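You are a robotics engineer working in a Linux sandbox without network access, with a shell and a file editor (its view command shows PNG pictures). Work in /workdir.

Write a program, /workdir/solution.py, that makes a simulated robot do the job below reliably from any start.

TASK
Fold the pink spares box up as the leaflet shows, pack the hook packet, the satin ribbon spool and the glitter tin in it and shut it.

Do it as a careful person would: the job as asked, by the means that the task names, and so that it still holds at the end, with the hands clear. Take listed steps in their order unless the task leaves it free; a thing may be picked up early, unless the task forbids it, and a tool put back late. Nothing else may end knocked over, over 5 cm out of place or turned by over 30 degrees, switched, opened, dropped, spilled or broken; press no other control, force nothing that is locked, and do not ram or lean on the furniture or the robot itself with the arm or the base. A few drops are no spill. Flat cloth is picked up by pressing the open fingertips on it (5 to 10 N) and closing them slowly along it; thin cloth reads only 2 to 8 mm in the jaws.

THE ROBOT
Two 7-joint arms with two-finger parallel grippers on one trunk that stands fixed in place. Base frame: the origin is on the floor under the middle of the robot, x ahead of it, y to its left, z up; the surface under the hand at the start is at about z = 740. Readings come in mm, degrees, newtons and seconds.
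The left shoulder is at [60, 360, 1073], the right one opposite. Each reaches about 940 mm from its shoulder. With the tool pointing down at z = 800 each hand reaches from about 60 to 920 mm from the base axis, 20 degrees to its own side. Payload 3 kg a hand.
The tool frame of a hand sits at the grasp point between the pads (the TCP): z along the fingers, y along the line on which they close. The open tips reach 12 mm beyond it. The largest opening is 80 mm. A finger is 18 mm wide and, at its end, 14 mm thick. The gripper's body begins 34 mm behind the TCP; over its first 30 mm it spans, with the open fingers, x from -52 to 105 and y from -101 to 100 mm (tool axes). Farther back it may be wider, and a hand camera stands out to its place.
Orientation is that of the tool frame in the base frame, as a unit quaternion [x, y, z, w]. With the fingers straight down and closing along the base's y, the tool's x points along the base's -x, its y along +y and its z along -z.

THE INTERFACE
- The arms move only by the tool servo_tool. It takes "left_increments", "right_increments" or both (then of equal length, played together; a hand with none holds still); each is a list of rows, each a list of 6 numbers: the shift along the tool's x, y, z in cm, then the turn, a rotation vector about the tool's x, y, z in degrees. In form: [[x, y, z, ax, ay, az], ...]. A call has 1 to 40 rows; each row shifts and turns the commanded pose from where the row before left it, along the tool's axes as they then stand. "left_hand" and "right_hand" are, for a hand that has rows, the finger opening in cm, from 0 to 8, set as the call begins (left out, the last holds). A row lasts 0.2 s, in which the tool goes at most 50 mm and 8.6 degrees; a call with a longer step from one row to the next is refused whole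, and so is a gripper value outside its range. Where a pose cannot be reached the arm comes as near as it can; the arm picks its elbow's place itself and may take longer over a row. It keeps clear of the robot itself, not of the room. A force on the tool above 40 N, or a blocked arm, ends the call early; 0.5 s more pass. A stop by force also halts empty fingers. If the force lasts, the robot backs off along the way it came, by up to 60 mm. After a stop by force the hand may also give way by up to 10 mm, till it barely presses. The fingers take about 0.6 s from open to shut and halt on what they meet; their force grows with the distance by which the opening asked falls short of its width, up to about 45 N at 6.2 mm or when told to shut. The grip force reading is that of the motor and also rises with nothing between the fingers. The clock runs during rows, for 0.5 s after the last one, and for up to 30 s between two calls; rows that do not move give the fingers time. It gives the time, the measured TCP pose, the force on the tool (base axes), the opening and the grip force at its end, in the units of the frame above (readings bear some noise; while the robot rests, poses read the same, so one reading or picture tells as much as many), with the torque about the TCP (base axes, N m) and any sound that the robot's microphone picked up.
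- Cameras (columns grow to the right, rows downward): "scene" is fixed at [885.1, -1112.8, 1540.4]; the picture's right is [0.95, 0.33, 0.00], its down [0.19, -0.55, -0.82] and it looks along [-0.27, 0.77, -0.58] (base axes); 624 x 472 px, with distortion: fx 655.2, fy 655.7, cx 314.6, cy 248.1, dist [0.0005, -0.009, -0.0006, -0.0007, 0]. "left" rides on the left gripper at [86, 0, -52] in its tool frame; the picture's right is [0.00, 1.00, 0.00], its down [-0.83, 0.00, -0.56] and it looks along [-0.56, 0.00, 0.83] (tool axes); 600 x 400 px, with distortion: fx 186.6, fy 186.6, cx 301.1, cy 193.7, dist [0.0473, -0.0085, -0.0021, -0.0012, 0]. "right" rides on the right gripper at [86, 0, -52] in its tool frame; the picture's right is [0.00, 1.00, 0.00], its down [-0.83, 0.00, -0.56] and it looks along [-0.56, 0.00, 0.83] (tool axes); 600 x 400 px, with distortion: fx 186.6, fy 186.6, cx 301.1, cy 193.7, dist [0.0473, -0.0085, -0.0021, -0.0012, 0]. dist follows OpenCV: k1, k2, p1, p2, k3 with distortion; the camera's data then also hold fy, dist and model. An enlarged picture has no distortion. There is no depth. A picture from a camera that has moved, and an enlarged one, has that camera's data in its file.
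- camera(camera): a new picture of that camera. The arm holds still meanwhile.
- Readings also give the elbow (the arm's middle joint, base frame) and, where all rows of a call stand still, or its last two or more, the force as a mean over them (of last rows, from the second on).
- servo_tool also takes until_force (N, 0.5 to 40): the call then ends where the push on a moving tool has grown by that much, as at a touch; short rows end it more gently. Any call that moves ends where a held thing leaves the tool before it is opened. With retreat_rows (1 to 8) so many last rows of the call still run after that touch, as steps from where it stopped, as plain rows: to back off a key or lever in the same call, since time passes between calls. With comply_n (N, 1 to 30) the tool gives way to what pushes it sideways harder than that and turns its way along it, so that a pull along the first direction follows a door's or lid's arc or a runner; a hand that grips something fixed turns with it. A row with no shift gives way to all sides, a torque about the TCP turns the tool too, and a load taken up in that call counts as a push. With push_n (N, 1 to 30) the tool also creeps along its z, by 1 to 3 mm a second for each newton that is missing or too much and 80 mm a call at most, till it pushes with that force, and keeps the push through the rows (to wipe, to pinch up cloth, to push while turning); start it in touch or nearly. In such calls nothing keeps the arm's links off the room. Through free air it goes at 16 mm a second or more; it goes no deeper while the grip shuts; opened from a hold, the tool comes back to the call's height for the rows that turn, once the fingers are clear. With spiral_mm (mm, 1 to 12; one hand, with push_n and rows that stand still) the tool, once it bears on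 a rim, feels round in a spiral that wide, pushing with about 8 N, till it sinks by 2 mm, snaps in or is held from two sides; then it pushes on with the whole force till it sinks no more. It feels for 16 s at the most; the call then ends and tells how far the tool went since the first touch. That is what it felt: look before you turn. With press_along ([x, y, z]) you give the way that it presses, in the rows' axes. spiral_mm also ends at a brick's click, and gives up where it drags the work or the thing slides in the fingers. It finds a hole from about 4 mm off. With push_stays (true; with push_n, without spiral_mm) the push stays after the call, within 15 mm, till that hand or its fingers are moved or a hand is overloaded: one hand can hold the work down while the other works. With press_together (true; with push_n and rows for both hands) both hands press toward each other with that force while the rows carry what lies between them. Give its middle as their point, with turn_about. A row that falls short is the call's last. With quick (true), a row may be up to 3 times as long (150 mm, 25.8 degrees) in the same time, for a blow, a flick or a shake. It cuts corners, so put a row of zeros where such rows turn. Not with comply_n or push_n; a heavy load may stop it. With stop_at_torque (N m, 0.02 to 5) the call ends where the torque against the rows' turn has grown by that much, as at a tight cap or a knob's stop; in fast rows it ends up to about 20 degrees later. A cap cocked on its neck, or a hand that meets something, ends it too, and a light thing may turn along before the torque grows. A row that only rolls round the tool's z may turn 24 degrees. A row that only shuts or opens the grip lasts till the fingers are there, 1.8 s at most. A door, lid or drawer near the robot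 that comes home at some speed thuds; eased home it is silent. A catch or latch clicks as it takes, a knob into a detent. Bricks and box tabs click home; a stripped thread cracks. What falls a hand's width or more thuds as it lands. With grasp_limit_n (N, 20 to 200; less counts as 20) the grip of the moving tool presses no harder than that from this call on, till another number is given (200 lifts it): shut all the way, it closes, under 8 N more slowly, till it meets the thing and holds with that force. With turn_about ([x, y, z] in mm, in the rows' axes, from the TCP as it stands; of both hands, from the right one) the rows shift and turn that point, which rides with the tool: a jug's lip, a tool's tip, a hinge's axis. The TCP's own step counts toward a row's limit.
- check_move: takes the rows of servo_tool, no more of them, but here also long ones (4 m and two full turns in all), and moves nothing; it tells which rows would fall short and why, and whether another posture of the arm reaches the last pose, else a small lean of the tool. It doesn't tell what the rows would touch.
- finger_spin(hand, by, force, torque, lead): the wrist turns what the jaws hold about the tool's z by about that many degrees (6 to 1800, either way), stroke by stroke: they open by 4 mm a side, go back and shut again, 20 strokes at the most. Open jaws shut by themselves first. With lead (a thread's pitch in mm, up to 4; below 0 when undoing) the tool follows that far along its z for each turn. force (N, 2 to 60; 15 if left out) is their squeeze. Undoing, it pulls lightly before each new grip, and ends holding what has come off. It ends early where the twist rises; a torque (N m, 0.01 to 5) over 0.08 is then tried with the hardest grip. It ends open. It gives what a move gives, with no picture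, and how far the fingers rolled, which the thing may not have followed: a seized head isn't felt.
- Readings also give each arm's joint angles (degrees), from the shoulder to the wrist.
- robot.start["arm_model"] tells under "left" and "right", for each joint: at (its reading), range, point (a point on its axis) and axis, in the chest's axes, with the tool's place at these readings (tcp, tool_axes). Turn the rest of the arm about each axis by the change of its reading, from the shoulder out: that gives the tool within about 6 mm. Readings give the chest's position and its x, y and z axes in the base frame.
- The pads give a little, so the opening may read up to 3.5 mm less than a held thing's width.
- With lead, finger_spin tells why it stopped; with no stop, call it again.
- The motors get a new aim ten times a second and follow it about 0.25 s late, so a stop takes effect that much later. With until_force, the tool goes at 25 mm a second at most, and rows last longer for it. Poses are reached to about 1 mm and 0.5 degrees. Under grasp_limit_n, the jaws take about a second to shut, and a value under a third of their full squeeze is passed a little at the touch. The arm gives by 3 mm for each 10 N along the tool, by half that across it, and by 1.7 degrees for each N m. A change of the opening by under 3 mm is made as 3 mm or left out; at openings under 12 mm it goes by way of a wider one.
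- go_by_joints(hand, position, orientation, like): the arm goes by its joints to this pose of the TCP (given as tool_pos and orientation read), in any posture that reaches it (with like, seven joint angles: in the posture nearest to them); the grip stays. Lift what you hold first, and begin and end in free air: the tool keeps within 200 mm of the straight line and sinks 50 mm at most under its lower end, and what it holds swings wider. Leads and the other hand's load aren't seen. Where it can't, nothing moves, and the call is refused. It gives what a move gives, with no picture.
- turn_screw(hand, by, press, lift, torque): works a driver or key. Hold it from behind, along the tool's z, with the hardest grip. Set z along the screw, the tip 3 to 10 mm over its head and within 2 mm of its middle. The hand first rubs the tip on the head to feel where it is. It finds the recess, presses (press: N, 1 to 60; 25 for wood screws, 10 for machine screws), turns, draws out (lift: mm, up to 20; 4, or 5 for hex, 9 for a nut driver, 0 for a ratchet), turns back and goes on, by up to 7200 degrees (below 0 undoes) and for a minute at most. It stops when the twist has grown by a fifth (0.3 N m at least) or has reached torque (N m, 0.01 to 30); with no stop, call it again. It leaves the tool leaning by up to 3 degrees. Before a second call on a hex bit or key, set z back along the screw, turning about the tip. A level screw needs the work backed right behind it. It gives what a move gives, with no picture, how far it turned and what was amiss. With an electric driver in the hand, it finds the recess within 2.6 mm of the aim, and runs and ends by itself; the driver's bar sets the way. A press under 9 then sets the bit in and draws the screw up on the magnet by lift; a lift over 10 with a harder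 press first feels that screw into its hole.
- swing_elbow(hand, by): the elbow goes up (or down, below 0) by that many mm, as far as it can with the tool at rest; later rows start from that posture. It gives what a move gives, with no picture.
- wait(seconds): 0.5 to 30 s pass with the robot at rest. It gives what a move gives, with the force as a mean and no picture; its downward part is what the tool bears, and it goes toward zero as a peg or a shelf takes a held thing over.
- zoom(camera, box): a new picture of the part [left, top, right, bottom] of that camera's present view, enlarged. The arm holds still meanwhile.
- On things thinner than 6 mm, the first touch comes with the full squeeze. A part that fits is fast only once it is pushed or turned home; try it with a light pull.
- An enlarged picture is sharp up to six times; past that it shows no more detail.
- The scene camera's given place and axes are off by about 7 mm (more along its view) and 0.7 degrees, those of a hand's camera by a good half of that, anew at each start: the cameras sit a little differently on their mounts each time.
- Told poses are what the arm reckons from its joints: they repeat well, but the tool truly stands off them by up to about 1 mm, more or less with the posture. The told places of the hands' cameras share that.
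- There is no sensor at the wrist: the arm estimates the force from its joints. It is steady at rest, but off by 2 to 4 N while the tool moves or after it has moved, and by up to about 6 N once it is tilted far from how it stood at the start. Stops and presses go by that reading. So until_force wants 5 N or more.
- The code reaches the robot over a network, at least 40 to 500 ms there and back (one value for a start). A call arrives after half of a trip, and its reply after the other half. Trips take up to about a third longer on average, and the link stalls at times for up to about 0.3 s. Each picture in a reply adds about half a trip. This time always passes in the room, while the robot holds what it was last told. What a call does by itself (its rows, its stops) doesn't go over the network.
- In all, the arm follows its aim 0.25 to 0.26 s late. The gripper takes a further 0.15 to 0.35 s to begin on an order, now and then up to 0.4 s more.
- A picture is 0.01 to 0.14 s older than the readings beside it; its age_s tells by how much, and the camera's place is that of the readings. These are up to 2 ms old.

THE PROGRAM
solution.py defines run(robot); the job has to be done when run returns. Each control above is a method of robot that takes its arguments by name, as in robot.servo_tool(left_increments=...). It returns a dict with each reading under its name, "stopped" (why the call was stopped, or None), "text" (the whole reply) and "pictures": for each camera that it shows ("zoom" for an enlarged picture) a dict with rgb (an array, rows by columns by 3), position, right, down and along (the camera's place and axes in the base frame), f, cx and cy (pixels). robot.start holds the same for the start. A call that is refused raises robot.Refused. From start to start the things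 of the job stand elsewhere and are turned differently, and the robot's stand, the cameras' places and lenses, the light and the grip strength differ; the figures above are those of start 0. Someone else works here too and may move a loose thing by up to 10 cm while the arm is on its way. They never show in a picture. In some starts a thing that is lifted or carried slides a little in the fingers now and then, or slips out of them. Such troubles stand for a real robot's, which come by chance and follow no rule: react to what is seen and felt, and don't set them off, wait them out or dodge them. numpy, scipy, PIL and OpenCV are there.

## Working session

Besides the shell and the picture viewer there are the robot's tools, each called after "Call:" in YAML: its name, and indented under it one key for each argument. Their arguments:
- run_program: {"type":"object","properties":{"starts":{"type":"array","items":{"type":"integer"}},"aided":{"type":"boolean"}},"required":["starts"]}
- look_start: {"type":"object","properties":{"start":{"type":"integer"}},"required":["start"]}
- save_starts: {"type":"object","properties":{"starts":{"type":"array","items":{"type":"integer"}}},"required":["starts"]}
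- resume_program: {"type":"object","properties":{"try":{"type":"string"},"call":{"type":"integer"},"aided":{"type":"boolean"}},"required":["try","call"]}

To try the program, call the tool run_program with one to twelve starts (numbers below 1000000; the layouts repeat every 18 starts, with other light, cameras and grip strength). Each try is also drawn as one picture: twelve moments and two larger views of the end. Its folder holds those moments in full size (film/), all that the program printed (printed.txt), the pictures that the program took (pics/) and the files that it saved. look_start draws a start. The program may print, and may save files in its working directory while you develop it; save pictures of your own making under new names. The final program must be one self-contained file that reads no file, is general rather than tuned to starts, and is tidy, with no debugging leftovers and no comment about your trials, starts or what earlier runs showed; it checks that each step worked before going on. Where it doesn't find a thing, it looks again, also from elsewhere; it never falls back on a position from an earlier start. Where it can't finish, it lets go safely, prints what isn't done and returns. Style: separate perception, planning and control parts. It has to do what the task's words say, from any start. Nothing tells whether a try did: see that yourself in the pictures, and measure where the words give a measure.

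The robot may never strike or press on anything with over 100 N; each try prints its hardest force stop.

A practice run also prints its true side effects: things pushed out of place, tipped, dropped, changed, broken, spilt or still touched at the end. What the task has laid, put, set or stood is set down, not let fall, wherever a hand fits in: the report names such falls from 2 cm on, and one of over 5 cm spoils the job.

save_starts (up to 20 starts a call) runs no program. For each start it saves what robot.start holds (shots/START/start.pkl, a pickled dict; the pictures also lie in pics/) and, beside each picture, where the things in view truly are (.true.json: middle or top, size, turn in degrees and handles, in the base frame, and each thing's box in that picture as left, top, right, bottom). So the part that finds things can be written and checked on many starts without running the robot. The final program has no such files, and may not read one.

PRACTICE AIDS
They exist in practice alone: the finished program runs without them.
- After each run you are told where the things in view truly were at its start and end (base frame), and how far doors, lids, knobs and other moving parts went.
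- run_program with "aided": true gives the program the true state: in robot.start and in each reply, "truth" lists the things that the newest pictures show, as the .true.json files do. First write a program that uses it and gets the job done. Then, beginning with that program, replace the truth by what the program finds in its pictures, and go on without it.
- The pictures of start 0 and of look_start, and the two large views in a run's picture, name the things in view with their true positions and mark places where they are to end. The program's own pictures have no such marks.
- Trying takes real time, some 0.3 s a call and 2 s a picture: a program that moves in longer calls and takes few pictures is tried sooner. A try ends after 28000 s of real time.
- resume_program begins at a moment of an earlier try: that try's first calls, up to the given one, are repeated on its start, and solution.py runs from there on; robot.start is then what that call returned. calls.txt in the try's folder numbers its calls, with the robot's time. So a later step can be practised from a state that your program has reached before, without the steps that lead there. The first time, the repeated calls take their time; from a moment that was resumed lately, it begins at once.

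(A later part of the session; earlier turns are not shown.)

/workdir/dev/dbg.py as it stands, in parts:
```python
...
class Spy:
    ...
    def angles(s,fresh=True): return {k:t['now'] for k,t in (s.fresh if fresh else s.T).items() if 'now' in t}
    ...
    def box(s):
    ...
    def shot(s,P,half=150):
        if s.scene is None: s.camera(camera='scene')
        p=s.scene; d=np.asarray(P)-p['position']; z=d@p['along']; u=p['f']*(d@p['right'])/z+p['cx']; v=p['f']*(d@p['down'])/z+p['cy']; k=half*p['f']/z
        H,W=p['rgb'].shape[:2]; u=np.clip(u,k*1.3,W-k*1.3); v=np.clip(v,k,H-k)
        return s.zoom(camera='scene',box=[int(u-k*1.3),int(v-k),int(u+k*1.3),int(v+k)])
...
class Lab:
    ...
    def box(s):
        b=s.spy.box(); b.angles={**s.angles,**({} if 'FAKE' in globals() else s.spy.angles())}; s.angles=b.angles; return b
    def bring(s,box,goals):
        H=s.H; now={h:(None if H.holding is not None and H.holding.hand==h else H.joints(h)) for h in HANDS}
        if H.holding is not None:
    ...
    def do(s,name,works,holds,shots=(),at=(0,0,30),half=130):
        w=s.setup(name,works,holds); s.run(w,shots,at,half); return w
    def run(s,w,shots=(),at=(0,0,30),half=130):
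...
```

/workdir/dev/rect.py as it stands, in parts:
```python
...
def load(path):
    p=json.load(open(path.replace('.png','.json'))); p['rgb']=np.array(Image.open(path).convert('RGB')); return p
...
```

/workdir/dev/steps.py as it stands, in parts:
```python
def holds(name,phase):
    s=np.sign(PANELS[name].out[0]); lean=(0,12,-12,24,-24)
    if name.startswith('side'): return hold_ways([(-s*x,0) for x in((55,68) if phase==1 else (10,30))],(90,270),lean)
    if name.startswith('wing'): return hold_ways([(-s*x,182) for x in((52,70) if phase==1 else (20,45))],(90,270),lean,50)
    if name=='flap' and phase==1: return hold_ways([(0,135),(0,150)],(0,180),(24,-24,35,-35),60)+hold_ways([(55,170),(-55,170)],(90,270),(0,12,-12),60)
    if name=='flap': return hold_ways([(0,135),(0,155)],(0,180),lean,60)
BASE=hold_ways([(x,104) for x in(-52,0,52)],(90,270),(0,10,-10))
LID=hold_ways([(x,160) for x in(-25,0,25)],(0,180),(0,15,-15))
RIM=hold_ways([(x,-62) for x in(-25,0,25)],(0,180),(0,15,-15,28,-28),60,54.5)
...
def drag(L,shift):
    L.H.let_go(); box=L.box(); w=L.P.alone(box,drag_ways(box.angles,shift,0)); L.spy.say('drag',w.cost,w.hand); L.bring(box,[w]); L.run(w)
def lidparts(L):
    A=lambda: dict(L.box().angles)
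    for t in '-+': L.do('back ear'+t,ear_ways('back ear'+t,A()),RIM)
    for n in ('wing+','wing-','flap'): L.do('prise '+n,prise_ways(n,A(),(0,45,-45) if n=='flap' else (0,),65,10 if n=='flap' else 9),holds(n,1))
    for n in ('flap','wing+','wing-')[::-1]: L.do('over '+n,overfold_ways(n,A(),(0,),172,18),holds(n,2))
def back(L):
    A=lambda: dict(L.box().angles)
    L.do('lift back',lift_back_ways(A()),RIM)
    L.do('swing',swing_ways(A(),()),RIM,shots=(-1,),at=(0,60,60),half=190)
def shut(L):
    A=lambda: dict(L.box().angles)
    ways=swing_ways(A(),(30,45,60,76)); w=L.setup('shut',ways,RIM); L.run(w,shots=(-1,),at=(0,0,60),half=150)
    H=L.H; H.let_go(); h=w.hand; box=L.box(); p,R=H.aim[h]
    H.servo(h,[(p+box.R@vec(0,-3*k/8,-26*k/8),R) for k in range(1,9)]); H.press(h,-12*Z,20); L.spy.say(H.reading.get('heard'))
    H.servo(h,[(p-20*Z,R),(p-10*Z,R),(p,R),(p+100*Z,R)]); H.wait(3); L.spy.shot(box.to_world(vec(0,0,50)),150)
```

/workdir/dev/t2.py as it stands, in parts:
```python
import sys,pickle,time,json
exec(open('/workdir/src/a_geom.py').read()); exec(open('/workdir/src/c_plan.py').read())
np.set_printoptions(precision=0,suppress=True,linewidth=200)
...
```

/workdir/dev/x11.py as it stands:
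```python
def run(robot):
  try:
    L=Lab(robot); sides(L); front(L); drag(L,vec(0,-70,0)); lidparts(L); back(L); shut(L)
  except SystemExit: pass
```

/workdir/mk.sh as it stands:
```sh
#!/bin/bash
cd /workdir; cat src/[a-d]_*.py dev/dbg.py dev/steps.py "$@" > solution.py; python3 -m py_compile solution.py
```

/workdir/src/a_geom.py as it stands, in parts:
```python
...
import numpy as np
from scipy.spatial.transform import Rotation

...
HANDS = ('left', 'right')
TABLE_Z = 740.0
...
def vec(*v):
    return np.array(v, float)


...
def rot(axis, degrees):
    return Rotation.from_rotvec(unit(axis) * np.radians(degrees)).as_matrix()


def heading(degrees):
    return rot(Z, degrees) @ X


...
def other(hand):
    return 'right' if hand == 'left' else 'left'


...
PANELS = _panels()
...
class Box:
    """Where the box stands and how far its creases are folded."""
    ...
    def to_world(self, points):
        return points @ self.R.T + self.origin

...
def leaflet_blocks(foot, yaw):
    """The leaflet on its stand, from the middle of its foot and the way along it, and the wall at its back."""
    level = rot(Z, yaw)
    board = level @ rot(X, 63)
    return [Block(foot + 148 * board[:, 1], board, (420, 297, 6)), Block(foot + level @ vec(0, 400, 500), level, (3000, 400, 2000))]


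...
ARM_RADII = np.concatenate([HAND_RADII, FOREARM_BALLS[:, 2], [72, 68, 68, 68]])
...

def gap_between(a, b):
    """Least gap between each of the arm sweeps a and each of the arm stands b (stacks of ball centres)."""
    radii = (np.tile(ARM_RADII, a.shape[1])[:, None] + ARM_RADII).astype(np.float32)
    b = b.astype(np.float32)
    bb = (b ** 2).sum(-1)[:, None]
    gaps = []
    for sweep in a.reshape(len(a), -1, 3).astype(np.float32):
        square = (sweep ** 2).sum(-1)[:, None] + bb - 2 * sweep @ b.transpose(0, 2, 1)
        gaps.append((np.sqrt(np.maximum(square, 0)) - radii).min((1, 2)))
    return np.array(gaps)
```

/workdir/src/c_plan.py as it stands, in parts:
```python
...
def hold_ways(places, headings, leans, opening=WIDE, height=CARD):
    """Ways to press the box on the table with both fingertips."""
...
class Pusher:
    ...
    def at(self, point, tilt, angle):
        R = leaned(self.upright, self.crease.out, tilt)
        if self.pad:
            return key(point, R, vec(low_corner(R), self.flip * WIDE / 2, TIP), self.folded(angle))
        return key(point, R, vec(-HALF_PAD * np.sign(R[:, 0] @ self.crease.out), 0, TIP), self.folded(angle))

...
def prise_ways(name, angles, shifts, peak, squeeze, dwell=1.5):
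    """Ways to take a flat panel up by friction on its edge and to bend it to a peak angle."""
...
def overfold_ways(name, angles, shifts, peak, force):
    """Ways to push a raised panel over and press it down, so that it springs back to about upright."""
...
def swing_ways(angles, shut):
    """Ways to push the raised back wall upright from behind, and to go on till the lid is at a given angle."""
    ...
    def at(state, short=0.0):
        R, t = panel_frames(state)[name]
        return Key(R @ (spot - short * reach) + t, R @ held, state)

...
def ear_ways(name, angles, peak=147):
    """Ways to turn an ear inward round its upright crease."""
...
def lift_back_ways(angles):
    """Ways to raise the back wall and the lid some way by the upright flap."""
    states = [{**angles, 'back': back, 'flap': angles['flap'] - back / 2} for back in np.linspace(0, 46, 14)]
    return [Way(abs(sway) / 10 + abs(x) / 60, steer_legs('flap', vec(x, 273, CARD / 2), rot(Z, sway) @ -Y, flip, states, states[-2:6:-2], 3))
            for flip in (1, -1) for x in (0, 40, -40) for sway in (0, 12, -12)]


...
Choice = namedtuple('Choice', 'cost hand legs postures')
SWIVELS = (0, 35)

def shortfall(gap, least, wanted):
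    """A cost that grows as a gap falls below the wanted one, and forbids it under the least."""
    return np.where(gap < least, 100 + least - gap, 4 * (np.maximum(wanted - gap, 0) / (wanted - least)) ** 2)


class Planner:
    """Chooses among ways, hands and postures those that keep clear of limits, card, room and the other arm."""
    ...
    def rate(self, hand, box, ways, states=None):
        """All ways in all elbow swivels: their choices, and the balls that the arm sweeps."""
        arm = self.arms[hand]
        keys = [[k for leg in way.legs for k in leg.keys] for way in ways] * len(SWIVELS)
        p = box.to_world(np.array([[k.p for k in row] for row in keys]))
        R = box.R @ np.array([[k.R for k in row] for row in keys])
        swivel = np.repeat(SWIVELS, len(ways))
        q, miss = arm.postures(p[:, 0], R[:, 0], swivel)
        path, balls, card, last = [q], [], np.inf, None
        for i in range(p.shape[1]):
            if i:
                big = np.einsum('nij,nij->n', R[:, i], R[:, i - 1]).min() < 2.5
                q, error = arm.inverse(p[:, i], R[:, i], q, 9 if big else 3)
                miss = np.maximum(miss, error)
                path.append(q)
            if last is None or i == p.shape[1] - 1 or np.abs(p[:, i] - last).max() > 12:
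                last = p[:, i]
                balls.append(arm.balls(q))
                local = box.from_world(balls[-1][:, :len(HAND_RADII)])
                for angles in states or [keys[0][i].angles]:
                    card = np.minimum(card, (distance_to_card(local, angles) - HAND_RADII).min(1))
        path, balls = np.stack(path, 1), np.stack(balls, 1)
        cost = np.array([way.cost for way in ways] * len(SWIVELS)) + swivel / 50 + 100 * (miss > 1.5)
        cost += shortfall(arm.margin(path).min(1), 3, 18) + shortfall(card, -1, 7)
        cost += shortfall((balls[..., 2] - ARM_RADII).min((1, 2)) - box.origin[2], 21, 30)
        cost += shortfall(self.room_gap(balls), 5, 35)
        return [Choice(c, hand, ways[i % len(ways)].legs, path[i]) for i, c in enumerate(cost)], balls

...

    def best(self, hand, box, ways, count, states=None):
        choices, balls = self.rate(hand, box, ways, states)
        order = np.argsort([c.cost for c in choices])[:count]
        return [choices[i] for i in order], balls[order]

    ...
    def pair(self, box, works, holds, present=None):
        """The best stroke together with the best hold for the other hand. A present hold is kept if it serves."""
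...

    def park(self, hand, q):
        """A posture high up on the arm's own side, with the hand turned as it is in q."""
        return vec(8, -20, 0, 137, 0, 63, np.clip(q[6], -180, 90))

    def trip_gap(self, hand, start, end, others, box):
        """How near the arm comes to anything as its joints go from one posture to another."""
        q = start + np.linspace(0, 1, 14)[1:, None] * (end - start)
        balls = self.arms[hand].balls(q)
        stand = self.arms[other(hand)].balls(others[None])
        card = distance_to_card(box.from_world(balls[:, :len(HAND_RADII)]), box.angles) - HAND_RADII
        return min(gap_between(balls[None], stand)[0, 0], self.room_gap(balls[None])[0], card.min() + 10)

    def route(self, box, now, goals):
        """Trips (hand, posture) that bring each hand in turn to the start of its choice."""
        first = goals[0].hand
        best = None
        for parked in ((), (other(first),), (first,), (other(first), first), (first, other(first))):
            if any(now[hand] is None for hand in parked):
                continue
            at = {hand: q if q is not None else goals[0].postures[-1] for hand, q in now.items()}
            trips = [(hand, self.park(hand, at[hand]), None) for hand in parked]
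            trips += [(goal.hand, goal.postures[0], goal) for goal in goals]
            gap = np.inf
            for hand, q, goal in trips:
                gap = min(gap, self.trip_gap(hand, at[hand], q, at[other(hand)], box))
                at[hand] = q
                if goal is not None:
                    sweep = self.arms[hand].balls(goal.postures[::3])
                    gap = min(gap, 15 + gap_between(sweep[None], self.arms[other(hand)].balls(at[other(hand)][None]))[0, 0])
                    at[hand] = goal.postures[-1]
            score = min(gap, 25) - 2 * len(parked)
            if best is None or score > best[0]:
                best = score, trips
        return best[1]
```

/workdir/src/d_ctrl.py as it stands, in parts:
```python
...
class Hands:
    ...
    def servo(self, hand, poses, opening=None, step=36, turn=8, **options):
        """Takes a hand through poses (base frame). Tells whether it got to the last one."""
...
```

View /workdir/dev/maps.png

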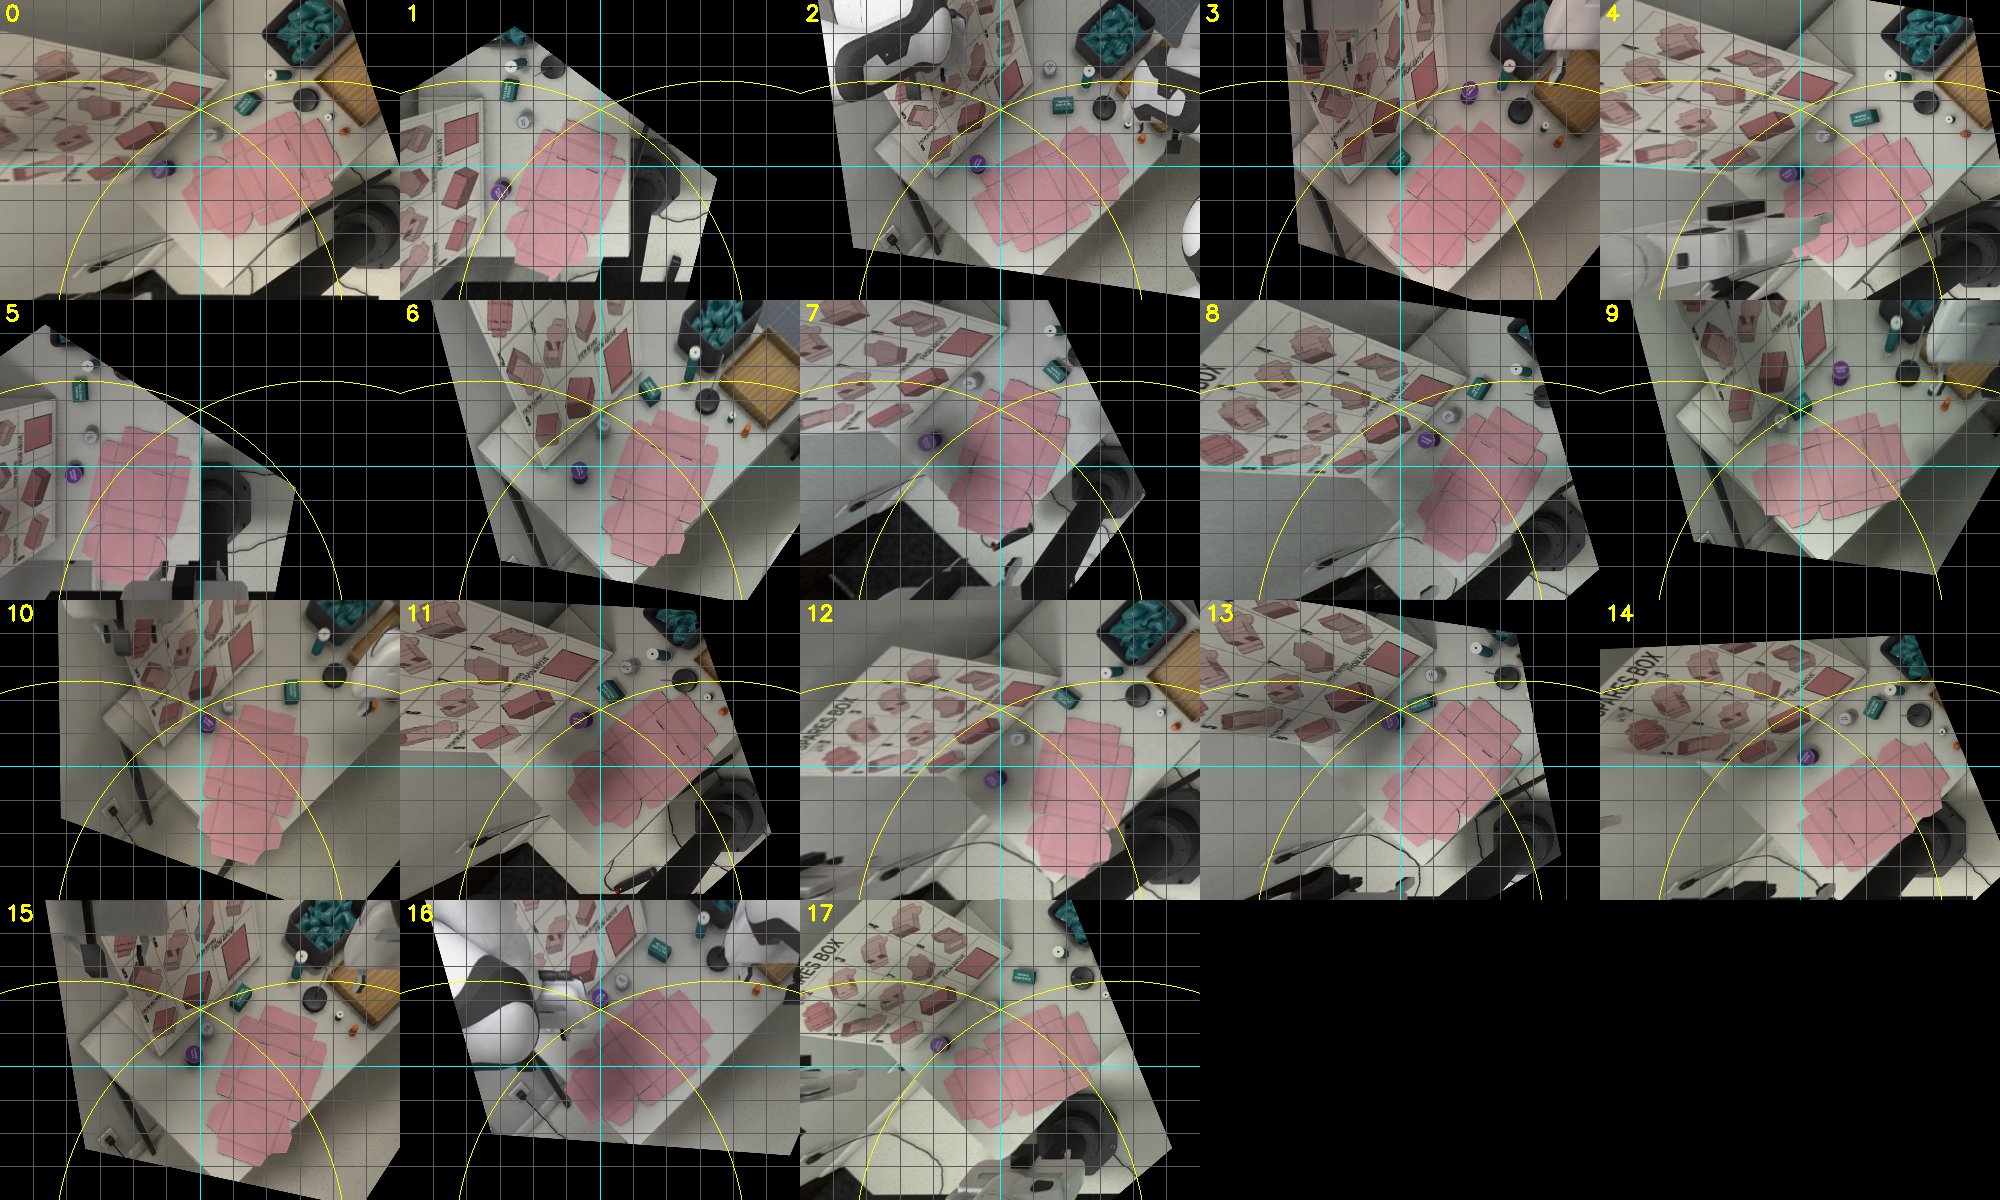

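View /workdir/dev/leaf.png

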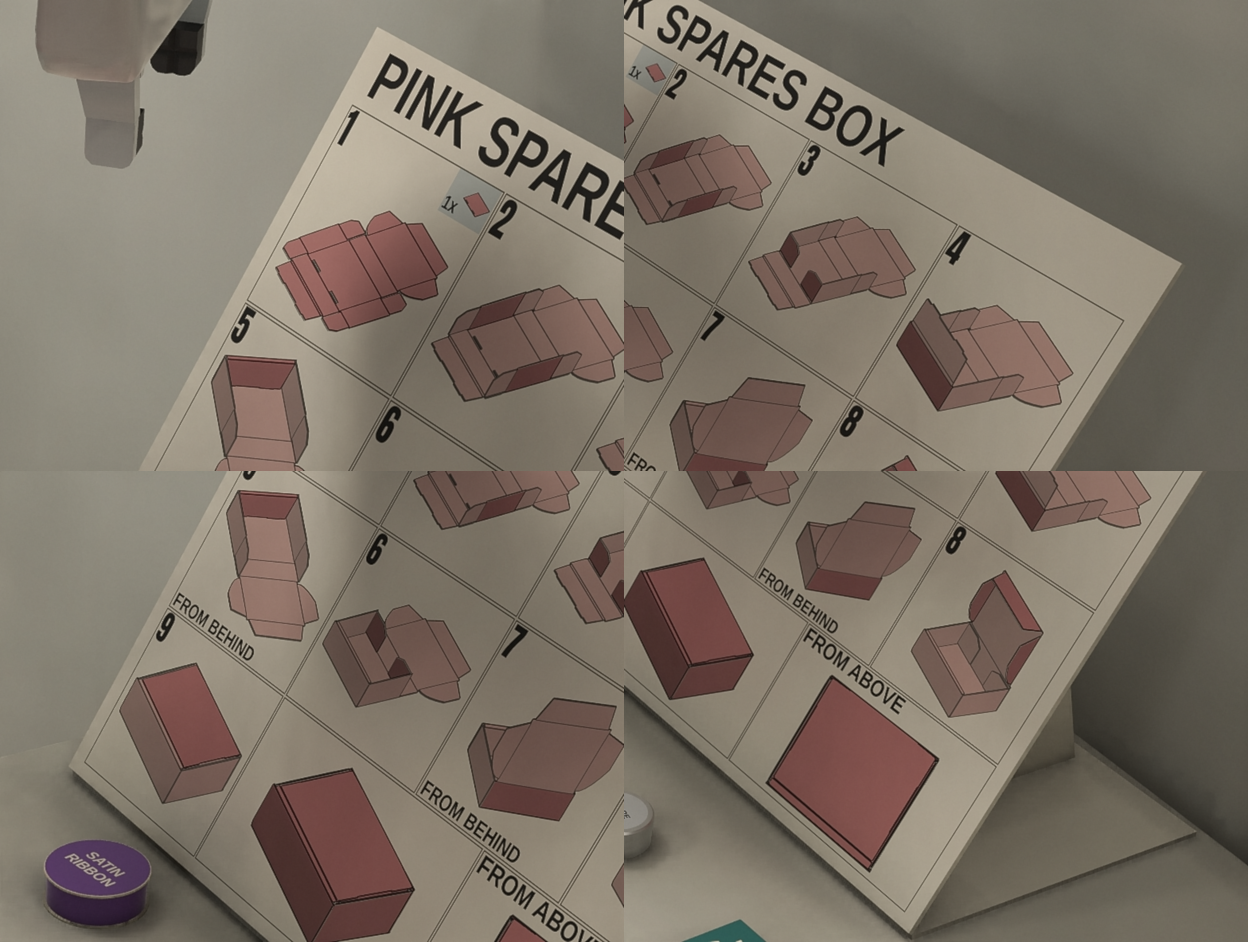

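View /workdir/start0/pics/000_scene.png

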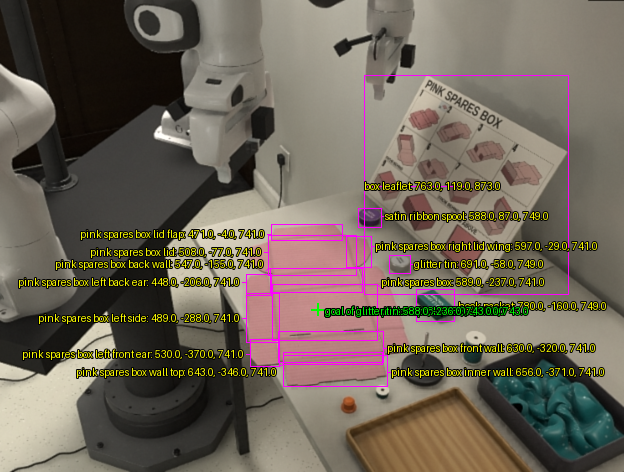

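```bash
cd /workdir; time python3 dev/fake.py 1; time python3 dev/fake.py 3; ls runs | tail -5; cat dev/lg.sh
```

```text
out of reach left [36.7] [[ 23.5 -21.4   6.7 174.    5.4  20.4 -87. ]]
ok 459 s
# prise side+ cost 8.1 gap 12 left 0.5 0.6 hold [-61.7  -0.   16.8] [-1.   0.  -0.2] 
# prise side- cost 8.3 gap 12 right 0.5 0.6 hold [61.7  0.  16.8] [ 1.  -0.  -0.2] 
# over side- cost 2.9 gap 31 right 1.6 1.3 hold [23.7  0.  16.8] [ 1.  -0.  -0.2] 
# over side+ cost 4.0 gap 26 left 3.1 0.6 hold [-23.7  -0.   16.8] [-1.   0.  -0.2] 
# front ear- cost 0.0 gap 57 right 0.0 0.0 hold [-25.  160.   15.2] [0. 1. 0.] 
# front ear+ cost -0.4 gap 31 right 2.6 -3.0 hold [-25.  160.   15.2] [0. 1. 0.] 
# inner cost 1.7 gap 23 right 0.0 0.5 hold [ 45.3 104.   16.6] [ 1.  -0.  -0.2] 
# lift cost -1.4 gap 36 right 1.1 -2.5 hold [ 45.3 104.   16.6] [ 1.  -0.  -0.2] 
# roll cost 1.3 gap 27 right 3.6 -2.5 hold [ 45.3 104.   16.6] [ 1.  -0.  -0.2] 
# lock 0 6.0 [-25.  -62.   22.2] [0. 0. 0.] None
# lock 1 12.0 [-25.  -62.   16.2] [0. 0. 0.] None
# lock 2 18.0 [-25.  -62.   10.2] [0. 0. 0.] None
# lock 3 24.0 [-25.  -62.    4.2] [0. 0. 0.] None
# lock 4 30.0 [-25.  -62.   -1.8] [0. 0. 0.] None
# lock 5 36.0 [-25.  -62.   -7.8] [0. 0. 0.] None
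# lock 6 42.0 [-25.  -62.  -13.8] [0. 0. 0.] None
# lock 7 48.0 [-25.  -62.  -19.8] [0. 0. 0.] None
# lock 8 54.0 [-25.  -62.  -25.8] [0. 0. 0.] None
# lock 9 60.0 [-25.  -62.  -31.8] [0. 0. 0.] None
# drag 0.0 left
# back ear- cost 7.5 gap 15 right 1.2 1.4 hold [ 25.  -59.8  69.5] [0.  0.9 0.5] 
# back ear+ cost 2.7 gap 28 left 1.2 1.4 hold [-25.  -59.8  69.5] [0.  0.9 0.5] 
# prise wing+ cost 207.3 gap 22 left 1.8 204.0 hold [-66.7 182.   17.8] [-0.9  0.  -0.4] 
# prise wing- cost 223.6 gap 0 right 1.2 0.7 hold [ 70.  182.   15.2] [ 1. -0.  0.] 
# prise flap cost 212.2 gap 11 left 203.8 0.6 hold [-48.7 170.   16.8] [-1.   0.  -0.2] card 31 leg 3 ball 2 at [ 45. 273.  90.] {'front': 88, 'top': 0} table 43 margin 0 room 43 miss 33
# LEG FAILED 0

out of reach right [74.6] [[ 164.   -20.5 -135.6  167.2   13.3  -25.7 -209. ]]
out of reach right [75.5] [[ 164.   -20.4 -135.7  167.2   13.   -25.7 -209. ]]
out of reach right [52.4] [[ 164.   -18.1 -133.7  167.6   12.   -23.7 -209. ]]
out of reach right [21.4] [[ 35.3 -19.5   6.3 174.   29.4   8.  -38.6]]
ok 492 s
# prise side+ cost 107.1 gap 14 left 0.0 101.3 hold [-61.7  -0.   16.8] [-1.   0.  -0.2] 
# prise side- cost 6.4 gap 14 right 0.0 0.6 hold [61.7  0.  16.8] [ 1.  -0.  -0.2] 
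# over side- cost 5.7 gap 18 right 0.9 1.3 hold [23.7  0.  16.8] [ 1.  -0.  -0.2] 
# over side+ cost 111.1 gap 18 left 106.4 1.3 hold [-23.7  -0.   16.8] [-1.   0.  -0.2] card 33 leg 1 ball 3 at [151.  52.  76.] {} table 48 margin 46 room -4 miss 0
# front ear- cost 0.0 gap 38 right 0.0 0.0 hold [-25.  160.   15.2] [0. 1. 0.] 
# front ear+ cost -1.2 gap 25 right 1.2 -3.0 hold [-25.  160.   15.2] [0. 1. 0.] 
# inner cost 0.7 gap 27 right 0.0 0.5 hold [ 45.3 104.   16.6] [ 1.  -0.  -0.2] 
# lift cost -2.1 gap 34 right 0.4 -2.5 hold [ 45.3 104.   16.6] [ 1.  -0.  -0.2] 
# roll cost 0.7 gap 27 right 2.9 -2.5 hold [ 45.3 104.   16.6] [ 1.  -0.  -0.2] 
# lock 0 6.0 [-25.  -62.   22.2] [0. 0. 0.] None
# lock 1 12.0 [-25.  -62.   16.2] [0. 0. 0.] None
# lock 2 18.0 [-25.  -62.   10.2] [0. 0. 0.] None
# lock 3 24.0 [-25.  -62.    4.2] [0. 0. 0.] None
# lock 4 30.0 [-25.  -62.   -1.8] [0. 0. 0.] None
# lock 5 36.0 [-25.  -62.   -7.8] [0. 0. 0.] None
# lock 6 42.0 [-25.  -62.  -13.8] [0. 0. 0.] None
# lock 7 48.0 [-25.  -62.  -19.8] [0. 0. 0.] None
# lock 8 54.0 [-25.  -62.  -25.8] [0. 0. 0.] None
# lock 9 60.0 [-25.  -62.  -31.8] [0. 0. 0.] None
# drag 0.0 right
# back ear- cost 250.9 gap -14 left 0.0 1.4 hold [-25.  -59.8  69.5] [-0.  -0.9 -0.5] 
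# back ear+ cost -0.4 gap 30 left 1.2 -1.6 hold [-25.  -59.8  69.5] [-0.  -0.9 -0.5] 
# prise wing+ cost 204.5 gap 53 left 0.0 204.5 hold [-48.7 182.   17.8] [ 0.9 -0.   0.4] 
# prise wing- cost 109.4 gap 19 right 3.0 103.9 hold [ 66.7 182.   17.8] [ 0.9 -0.  -0.4] 
# prise flap cost 108.9 gap 16 left 2.7 101.7 hold [-48.7 170.   16.8] [-1.   0.  -0.2] 
# over wing- cost 206.3 gap 20 right 203.0 1.3 hold [ 38.7 182.   16.8] [ 1.  -0.  -0.2] card 29 leg 1 ball 9 at [-71. 276.  72.] {'front': 88, 'top': 0} table 43 margin 0 room 290 miss 76
# LEG FAILED 0

042_start1
043_start1
044_start1
044_start3
045_start1
#!/bin/bash
# compact log: dev/lg.sh run [from] [to]
sed -e 's/\.0,/,/g; s/\.0\]/]/g; s/  */ /g; s/servo //; s/\. / /g; s/\.\]/]/g; s/-0 /0 /g' /workdir/runs/$1*/log.txt | sed -e 's/be-=-1//; s/be+=-1//; s/(the readings.*measured one//; s/the force on the tool passed its limit/F/' | sed -n "${2:-1},${3:-999}p" | cut -c1-${W:-200}
real	0m7.858s
user	0m7.710s
sys	0m0.348s

real	0m8.316s
user	0m8.139s
sys	0m0.359s
```

```bash
cd /workdir; python3 - <<'E'
import re
s=open('dev/dbg.py').read()
s=s.replace("b=s.spy.box(); b.angles={**s.angles","b=s.spy.box()\n        if 'FAKE' in globals() and hasattr(s,'moved'): b=Box(*s.moved)\n        b.angles={**s.angles")
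open('dev/dbg.py','w').write(s)
s=open('dev/steps.py').read()
s=s.replace("L.bring(box,[w]); L.run(w)\ndef lidparts","L.bring(box,[w]); L.run(w); L.moved=(*box.to_world(shift)[:2],box.yaw)\ndef lidparts")
open('dev/steps.py','w').write(s)
E
sed -i 's/vec(0,-70,0)/vec(0,-100,0)/' dev/x11.py; ./mk.sh dev/x11.py; for n in 1 3; do python3 dev/fake.py $n | grep -v '# lock' | sed -n '/drag/,$p'; done; W=170 dev/lg.sh 045 112 125; sed -n 112,125p runs/045_start1/calls.txt | cut -c1-150
```

```text
# drag 0.0 left
# back ear- cost 245.2 gap -10 right 1.2 1.4 hold [ 25.  -56.5  68.6] [0.  1.  0.3] 
# back ear+ cost 2.5 gap 23 left 0.1 1.4 hold [-25.  -59.8  69.5] [-0.  -0.9 -0.5] 
# prise wing+ cost 105.6 gap 21 left 0.0 103.9 hold [-66.7 182.   17.8] [-0.9  0.  -0.4] 
# prise wing- cost 212.2 gap 6 right 1.2 1.3 hold [ 63.7 182.   16.8] [ 1.  -0.  -0.2] 
# prise flap cost 9.5 gap 11 left 1.0 0.6 hold [-48.7 170.   16.8] [-1.   0.  -0.2] 
# over wing- cost 3.3 gap 20 right 0.0 1.3 hold [ 38.7 182.   16.8] [ 1.  -0.  -0.2] 
# over wing+ cost 110.9 gap 20 left 108.3 0.6 hold [-38.7 182.   16.8] [-1.   0.  -0.2] card 29 leg 1 ball 0 at [ 71. 276.  72.] {'front': 88, 'top': 0} table 43 margin 29 room -5 miss 0
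# over flap cost 212.4 gap 16 left 103.7 104.2 hold [  0.  138.3  17.8] [-0.  -0.9 -0.4] card 8 leg 1 ball 9 at [ 81. 230.  72.] {'front': 88, 'top': 0} table 43 margin 4 room 92 miss 10
# LEG FAILED 0

# drag 0.0 right
# back ear- cost 467.3 gap -10 left 224.6 1.4 hold [-25.  -59.8  69.5] [-0.  -0.9 -0.5] card 19 leg 2 ball 3 at [-22.  44.  88.] {'front': 88, 'top': 0} table 55 margin -20 room 169 miss 83
# LEG FAILED 2

112 246.4 s servo_tool
113 249.1 s wait
114 250.3 s servo_tool
115 252.9 s wait
116 254.1 s servo_tool
117 254.2 s zoom
118 255.4 s servo_tool
119 256.7 s servo_tool
120 256.9 s zoom
```

```bash
cd /workdir; cat > dev/study.py <<'E'
import sys,pickle,json,time,numpy as np
G=globals(); exec(''.join(open(f'/workdir/src/{f}').read() for f in('a_geom.py','c_plan.py','d_ctrl.py'))+open('/workdir/dev/dbg.py').read()+open('/workdir/dev/steps.py').read(),G)
BOX={0:(589,-237,27),1:(542,85,68),2:(530,-121,-152),3:(546,-200,51),4:(534,-218,30),5:(528,190,77),6:(585,-196,70),7:(673,-58,69),8:(607,-263,60),9:(591,-152,17),10:(592,-163,76),11:(656,-163,38),12:(577,-263,79),13:(622,-192,51),14:(461,-176,-146),15:(591,-201,70),16:(641,-159,38),17:(614,-117,25)}
LEAF={0:(763,119,-43),1:(590,434,0),2:(795,101,-45),3:(759,66,-45),4:(775,110,-45),5:(590,534,0),6:(850,80,-45),7:(865,190,-45),8:(815,10,-45),9:(860,170,-45),10:(865,31,-45),11:(865,172,-45),12:(805,17,-45),13:(865,102,-45),14:(816,8,-45),15:(850,60,-45),16:(880,170,-45),17:(865,172,-45)}
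def planner(n):
    P=Planner(pickle.load(open(f'/workdir/shots/{n}/start.pkl','rb'))); x,y,a=LEAF[n]
    P.obstacles=leaflet_blocks(vec(x,y,TABLE_Z)-96*heading(a+90),a); return P
TRAY={'side+':90,'side-':90,'front ear+':90,'front ear-':90,'front':90,'top':90,'inner':90}
E
cat > dev/s1.py <<'E'
exec(open('/workdir/dev/study.py').read())
L7=(0,12,-12,24,-24,36,-36)
def lidjobs():
    A=dict(TRAY); J=[]
    for t in '-+':
        s=1 if t=='+' else -1
        J.append(('be'+t,ear_ways('back ear'+t,A),RIM+hold_ways([(-s*x,y) for x,y in((0,225),(50,225),(70,200))],(0,45,90,135,180,225,270,315),(0,18,-18,34,-34),50),A)); A={**A,'back ear'+t:87}
    for t in '+-':
        s=1 if t=='+' else -1
        J.append(('pw'+t,prise_ways('wing'+t,A,(0,),65,9),hold_ways([(-s*x,190) for x in(45,65,85)],(60,90,120,240,270,300),L7,40),A))
    J.append(('pf',prise_ways('flap',A,(0,45,-45),65,9),hold_ways([(x,y) for x in(-55,0,55) for y in(135,160)],(0,45,90,135,180,225,270,315),(0,18,-18,34,-34),40),A))
    A={**A,'wing+':35,'wing-':35,'flap':35}
    J.append(('of',overfold_ways('flap',A,(0,35,-35),172,18),hold_ways([(x,y) for x in(-40,0,40) for y in(110,135)],(0,45,90,135,180,225,270,315),(0,18,-18,34,-34),40)+RIM,A)); A={**A,'flap':100}
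    for t in '+-':
        s=1 if t=='+' else -1
        J.append(('ow'+t,overfold_ways('wing'+t,A,(0,),172,18),hold_ways([(-s*x,y) for x in(20,50) for y in(110,145,180)],(0,45,90,135,180,225,270,315),(0,18,-18,34,-34),40),A)); A={**A,'wing'+t:100}
    J.append(('lift',lift_back_ways(A),RIM,A)); A={**A,'back':22}
    J.append(('shut',swing_ways(A,(30,45,60,76)),RIM,A))
    return J
if __name__=='__main__':
  J=lidjobs(); print([j[0] for j in J])
  for n in map(int,sys.argv[1:]):
    P=planner(n); b0=Box(*BOX[n])
    for turn,lidy in((0,80),(180,-60),(180,-20),(180,30)):
        yaw=b0.yaw+turn; o=b0.to_world(vec(0,lidy,0))-rot(Z,yaw)@vec(0,180,0); t=time.time(); out=[]
        for name,w,h,A in J:
            c,a,b,g=P.pair(Box(*o[:2],yaw,A),w,h); out.append(f'{c:.0f}' if c<50 else f'{c:.0f}({a.cost:.0f},{b.cost:.0f},{g:.0f})')
        print(n,turn,lidy,o[:2].round(),*out,f'{time.time()-t:.0f}s',flush=True)
E
export OMP_NUM_THREADS=1 OPENBLAS_NUM_THREADS=1; (python3 dev/s1.py 1 0 12 > /tmp/a.txt & python3 dev/s1.py 3 9 7 > /tmp/b.txt; wait); cat /tmp/a.txt /tmp/b.txt
```

```text
['be-', 'be+', 'pw+', 'pw-', 'pf', 'of', 'ow+', 'ow-', 'lift', 'shut']
1 0 80 [635.  48.] 0 206(1,0,9) 3 8 2 1 108(105,0,17) 3 1 209(205,1,19) 8s
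1 180 -60 [431. 130.] 0 216(1,0,4) 5 3 2 0 3 3 1 206(2,204,35) 8s
1 180 -20 [394. 145.] 0 262(0,1,-20) 5 3 2 0 3 4 2 205(1,204,40) 8s
1 180 30 [347. 164.] 0 208(1,1,8) 5 3 2 0 3 7 3 324(2,111,5) 8s
0 0 80 [ 634. -326.] 1 203(2,0,10) 3 255(0,1,-16) 2 0 5 12 218(217,1,50) 221(219,1,26) 8s
0 180 -60 [ 535. -130.] 1 3 230(1,229,31) 109(0,105,15) 5 0 109(102,1,13) 5 0 6 8s
0 180 -20 [516. -94.] 1 207(0,1,8) 236(2,229,15) 7 5 0 102(101,2,29) 5 0 6 8s
0 180 30 [494. -50.] 0 207(0,1,8) 221(0,1,1) 7 3 0 204(204,0,33) 263(1,0,-20) 0 6 8s
12 0 80 [ 675. -282.] 5 1 8 6 104(102,1,22) 0 2 205(0,1,9) 8 10 8s
12 180 -60 [ 459. -240.] 215(0,1,4) 3 10 114(106,0,11) 2 0 2 109(0,103,13) 1 6 8s
12 180 -20 [ 420. -232.] 207(0,1,8) 1 5 6 2 0 2 2 1 6 8s
12 180 30 [ 371. -223.] 7 2 5 6 232(227,0,14) 0 8 2 1 6 8s
['be-', 'be+', 'pw+', 'pw-', 'pf', 'of', 'ow+', 'ow-', 'lift', 'shut']
3 0 80 [ 624. -263.] 1 202(1,1,11) 5 8 2 0 6 206(204,1,22) 3 6 8s
3 180 -60 [ 453. -124.] 1 108(102,1,14) 7 9 2 0 4 10 0 6 8s
3 180 -20 [422. -99.] 0 207(0,1,8) 3 7 2 0 205(1,1,9) 8 0 108(2,104,19) 8s
3 180 30 [383. -68.] 0 226(1,0,-2) 4 8 2 0 111(103,1,11) 3 0 110(2,106,19) 8s
9 0 80 [ 620. -248.] 1 4 5 276(1,1,-26) 2 0 7 10 1 6 8s
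9 180 -60 [556. -37.] 0 3 256(2,1,-15) 205(1,1,9) 5 0 1 7 0 6 8s
9 180 -20 [544.   1.] 0 208(0,1,8) 239(1,1,-7) 242(1,1,-9) 233(1,0,-5) 0 106(104,1,21) 7 0 6 8s
9 180 30 [530.  49.] 0 228(1,1,-2) 272(0,1,-25) 219(2,1,3) 3 0 109(101,1,12) 7 0 6 8s
7 0 80 [766. -94.] 1 8 4 7 4 0 3 4 3 400(2,118,-29) 8s
7 180 -60 [561. -15.] 201(0,0,11) 7 6 5 3 229(229,0,61) 2 230(229,0,27) 1 421(212,2,8) 8s
7 180 -20 [524.  -1.] 1 7 3 4 2 3 3 121(117,1,17) 1 311(205,104,19) 8s
7 180 30 [477.  17.] 1 216(1,0,4) 3 4 2 0 3 8 1 207(2,204,23) 8s
```

```bash
cd /workdir; python3 - <<'E'
s=open('src/c_plan.py').read()
a=s.index("    def best(self, hand, box, ways, count"); b=s.index("    def park(self")
s=s[:a]+'''    def ranked(self, hand, box, ways, states=None):
        """The choices that are not forbidden (or else the least bad one), the best first, with their sweeps."""
        choices, balls = self.rate(hand, box, ways, states)
        costs = np.array([c.cost for c in choices])
        order = np.argsort(costs)[:max(1, (costs < FORBIDDEN).sum())]
        return [choices[i] for i in order], balls[order]

    def alone(self, box, ways, hands=HANDS):
        return min((self.ranked(hand, box, ways)[0][0] for hand in hands), key=lambda c: c.cost)

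    def pair(self, box, works, holds, present=None):
        """The best stroke together with the best hold for the other hand. A present hold is kept if it serves."""
        keys = [k for leg in works[0].legs for k in leg.keys]
        states = list({tuple(round(a / 20) for a in k.angles.values()): k.angles for k in keys}.values())
        best = (np.inf,)
        for hand in HANDS:
            strokes, sweeps = self.ranked(hand, box, works)
            if strokes[0].cost - 3 > best[0]:
                continue
            grips, stands = self.ranked(other(hand), box, holds, states)
            costs = np.array([c.cost - 3 * (present is not None and c.legs is present.legs and c.hand == present.hand) for c in grips])
            for stroke, sweep in zip(strokes[:30], sweeps):
                hopeful = np.flatnonzero(stroke.cost + costs < best[0])
                if len(hopeful):
                    gaps = gap_between(sweep, stands[hopeful, -1])
                    total = stroke.cost + costs[hopeful] + 2 * shortfall(gaps, 11, 30)
                    if total.min() < best[0]:
                        best = total.min(), stroke, grips[hopeful[total.argmin()]], gaps[total.argmin()]
        return best

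'''+s[b:]
s=s.replace("SWIVELS = (0, 35)","SWIVELS = (0, 35, -25)\nFORBIDDEN = 100").replace("+ swivel / 50 + 100 * (miss > 1.5)","+ np.abs(swivel) / 50 + FORBIDDEN * (miss > 1.5)").replace("100 + least - gap","FORBIDDEN + least - gap")
s=s.replace("gap_between(balls[None], stand)[0, 0]","gap_between(balls, stand)[0]").replace("gap_between(sweep[None], self.arms[other(hand)].balls(at[other(hand)][None]))[0, 0]","gap_between(sweep, self.arms[other(hand)].balls(at[other(hand)][None]))[0]")
open('src/c_plan.py','w').write(s)
s=open('src/a_geom.py').read()
a=s.index("def gap_between")
s=s[:a]+'''def gap_between(sweep, stands):
    """Least gap between the sweep of one arm and each of the stands of the other (stacks of ball centres)."""
    balls = np.column_stack([sweep.reshape(-1, 3), np.tile(ARM_RADII, len(sweep))])
    balls = balls[np.unique(np.round(balls / 8), axis=0, return_index=True)[1]]
    gaps = np.full(stands.shape[:2], np.inf)
    for radius in np.unique(ARM_RADII):
        gaps = np.minimum(gaps, cKDTree(balls[balls[:, 3] == radius, :3]).query(stands, distance_upper_bound=radius + 130)[0] - radius)
    return np.minimum((gaps - ARM_RADII).min(1), 58)
'''
s=s.replace("from scipy.spatial.transform import Rotation","from scipy.spatial import cKDTree\nfrom scipy.spatial.transform import Rotation")
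open('src/a_geom.py','w').write(s)
E
export OMP_NUM_THREADS=1 OPENBLAS_NUM_THREADS=1; (python3 dev/s1.py 1 0 12 > /tmp/a.txt & python3 dev/s1.py 3 9 7 > /tmp/b.txt; wait); cat /tmp/a.txt /tmp/b.txt
```

```text
['be-', 'be+', 'pw+', 'pw-', 'pf', 'of', 'ow+', 'ow-', 'lift', 'shut']
1 0 80 [635.  48.] 0 1 3 5 2 1 2 2 1 356(101,1,-16) 10s
1 180 -60 [431. 130.] 0 2 4 3 2 0 2 2 1 211(2,5,9) 11s
1 180 -20 [394. 145.] 0 2 4 3 2 0 2 2 2 8 12s
1 180 30 [347. 164.] 0 2 4 3 2 0 2 2 2 9 12s
0 0 80 [ 634. -326.] 1 1 3 5 2 0 2 5 218(214,2,22) 430(219,2,7) 10s
0 180 -60 [ 535. -130.] 1 3 512(229,3,-29) 11 5 0 318(100,2,3) 5 0 6 9s
0 180 -20 [516. -94.] 1 3 275(0,2,-26) 7 3 0 112(100,5,13) 5 0 6 10s
0 180 30 [494. -50.] 0 2 221(0,1,1) 4 3 0 103(101,2,29) 3 0 6 11s
12 0 80 [ 675. -282.] 1 1 8 5 7 0 2 2 5 9 10s
12 180 -60 [ 459. -240.] 2 3 10 108(103,1,17) 2 0 2 210(209,1,29) 1 6 9s
12 180 -20 [ 420. -232.] 2 1 5 5 2 0 2 2 1 6 10s
12 180 30 [ 371. -223.] 2 2 5 5 2 0 2 2 1 6 10s
['be-', 'be+', 'pw+', 'pw-', 'pf', 'of', 'ow+', 'ow-', 'lift', 'shut']
3 0 80 [ 624. -263.] 1 2 4 5 2 0 2 9 3 6 9s
3 180 -60 [ 453. -124.] 1 3 7 5 2 0 2 5 0 6 9s
3 180 -20 [422. -99.] 0 2 3 5 2 0 2 3 0 107(2,103,19) 10s
3 180 30 [383. -68.] 0 2 4 6 2 0 3 3 0 110(2,106,19) 13s
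9 0 80 [ 620. -248.] 1 1 5 11 2 0 2 3 1 6 11s
9 180 -60 [556. -37.] 0 2 236(1,3,-5) 7 3 0 1 4 0 6 10s
9 180 -20 [544.   1.] 0 2 220(2,3,3) 9 3 0 1 4 0 6 11s
9 180 30 [530.  49.] 0 2 207(1,3,9) 5 3 0 6 4 0 209(1,1,8) 12s
7 0 80 [766. -94.] 1 2 4 4 2 0 2 2 3 408(2,113,-36) 11s
7 180 -60 [561. -15.] 1 3 6 5 2 229(229,0,58) 2 114(112,1,25) 1 416(210,2,9) 9s
7 180 -20 [524.  -1.] 1 2 3 4 2 3 2 3 1 329(1,102,-2) 9s
7 180 30 [477.  17.] 1 2 3 4 2 0 2 2 1 346(2,109,-7) 11s
```

```bash
cd /workdir; python3 - <<'E'
s=open('dev/steps.py').read()
a=s.index("def holds("); b=s.index("BASE=hold_ways")
s=s[:a]+'''L7=(0,12,-12,24,-24,36,-36); L5=(0,18,-18,34,-34); H8=range(0,360,45)
def holds(name,phase):
    s=np.sign(PANELS[name].hinge[0])
    if name.startswith('side'): return hold_ways([(-s*x,0) for x in((55,70) if phase==1 else (10,30,50))],(60,90,120,240,270,300),L7,56)
    if name.startswith('back ear'): return RIM+hold_ways([(-s*x,y) for x,y in((0,215),(50,215),(60,195))],H8,L5,50)
    if name.startswith('wing') and phase==1: return hold_ways([(-s*x,190) for x in(45,65,85)],(60,90,120,240,270,300),L7,40)
    if name.startswith('wing'): return hold_ways([(-s*x,y) for x in(20,50) for y in(125,150,180)],H8,L5,40)
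    if name=='flap' and phase==1: return hold_ways([(x,y) for x in(-55,0,55) for y in(135,160)],H8,L5,40)
    if name=='flap': return hold_ways([(x,y) for x in(-40,0,40) for y in(110,135)],H8,L5,40)
'''+s[b:]
s=s.replace("ear_ways('back ear'+t,A()),RIM)","ear_ways('back ear'+t,A()),holds('back ear'+t,1))")
s=s.replace("for n in ('flap','wing+','wing-')[::-1]: L.do('over '+n,overfold_ways(n,A(),(0,),172,18),holds(n,2))","for n in ('flap','wing+','wing-'): L.do('over '+n,overfold_ways(n,A(),(0,35,-35) if n=='flap' else (0,),172,18),holds(n,2))")
open('dev/steps.py','w').write(s)
E
cat > dev/x12.py <<'E'
def run(robot):
  try:
    L=Lab(robot); L.H.holding=None
    if 'FAKE' in globals(): L.angles={'side+':90,'side-':90,'front ear+':90,'front ear-':90,'front':90,'top':90,'inner':90}
    for h in HANDS: p,R=L.H.aim[h]; L.H.servo(h,[(p+8*Z,R),(vec(*p[:2],max(p[2]+9,880)),R)])
    drag(L,vec(0,-100,0)); lidparts(L); L.spy.shot(L.box().to_world(vec(0,110,30)),190); drag(L,vec(0,80,0)); back(L); shut(L)
  except SystemExit: pass
E
./mk.sh dev/x12.py; python3 dev/fake.py 1; W=250 dev/lg.sh 045 | tail -5
```

```text
out of reach right [11.8] [[ 77.4  29.2 -11.4 115.4 -40.6  43.2 119. ]]
ok 400 s
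# drag 0.0 left
# back ear- cost 0.7 gap 31 right 0.7 0.0 hold [ 50.  215.   15.2] [0. 1. 0.] 
# back ear+ cost 1.2 gap 26 left 0.0 0.9 hold [-46.6 211.6  17.4] [-0.7  0.7 -0.3] 
# prise wing+ cost 3.0 gap 20 left 0.0 0.6 hold [-78.7 190.   16.8] [-1.   0.  -0.2] 
# prise wing- cost 4.9 gap 19 right 0.0 2.0 hold [ 84.9 189.9  18.2] [-0.7 -0.4  0.6] 
# prise flap cost 1.7 gap 24 left 1.0 0.0 hold [-55.  135.   15.2] [-0.7 -0.7  0. ] 
# over flap cost 4.5 gap 33 right 3.6 0.9 hold [ 40.  114.8  17.4] [-0.  -1.  -0.3] 
# over wing+ cost 3.2 gap 21 left 1.2 0.0 hold [-50.  125.   15.2] [-0.7 -0.7  0. ] 
# over wing- cost 1.2 gap 27 right 0.0 1.0 hold [ 50.  125.   15.2] [ 0.7 -0.7  0. ] 
# drag 0.0 left
# lift back cost 1.4 gap 29 left 0.7 0.7 hold [-25.  -62.   66.7] [0. 1. 0.] 
# swing cost 3.6 gap 31 right 1.6 2.1 hold [ 25.  -59.8  69.5] [0.  0.9 0.5] 
# shut cost 15.0 gap 11 right 5.2 2.1 hold [ 25.  -59.8  69.5] [-0.  -0.9 -0.5] card 23 leg 1 ball 21 at [ 22. 193. 178.] {'front': 90, 'top': 90, 'back': 44} table 75 margin 3 room 131 miss 0
# LEG FAILED 0

# (12.5, 4) tcp [ 50.2 -63.4 19.5] F [ 3 13 21] w 10.7 6.2 [90.1, 91.7, 88.9, 89.5, 89.7] []
23 255s l 2 [627.1 116.2 763.6] F [0 2 2] w 33.8 | [549, 93, 741] 68.0  front=89 fe+=90 inner=89 side+=90 side-=90 top=90
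# tcp [ 50.8 -63.8 23.6] F [1 1 2] w 33.8 0.0 [89.4, 90.1, 89.1, 89.5, 89.6] []
24 257s l 3 [626 117.2 869.7] F [ 1 0 1] w 33.8 | [549, 93, 741] 68.0  front=89 fe+=90 inner=89 side+=90 side-=90 top=90
# tcp [ 51.4 -62.4 129.7] F [ 0 -1 1] w 33.8 0.1 [89.4, 90.1, 89.2, 89.5, 89.6] []
```

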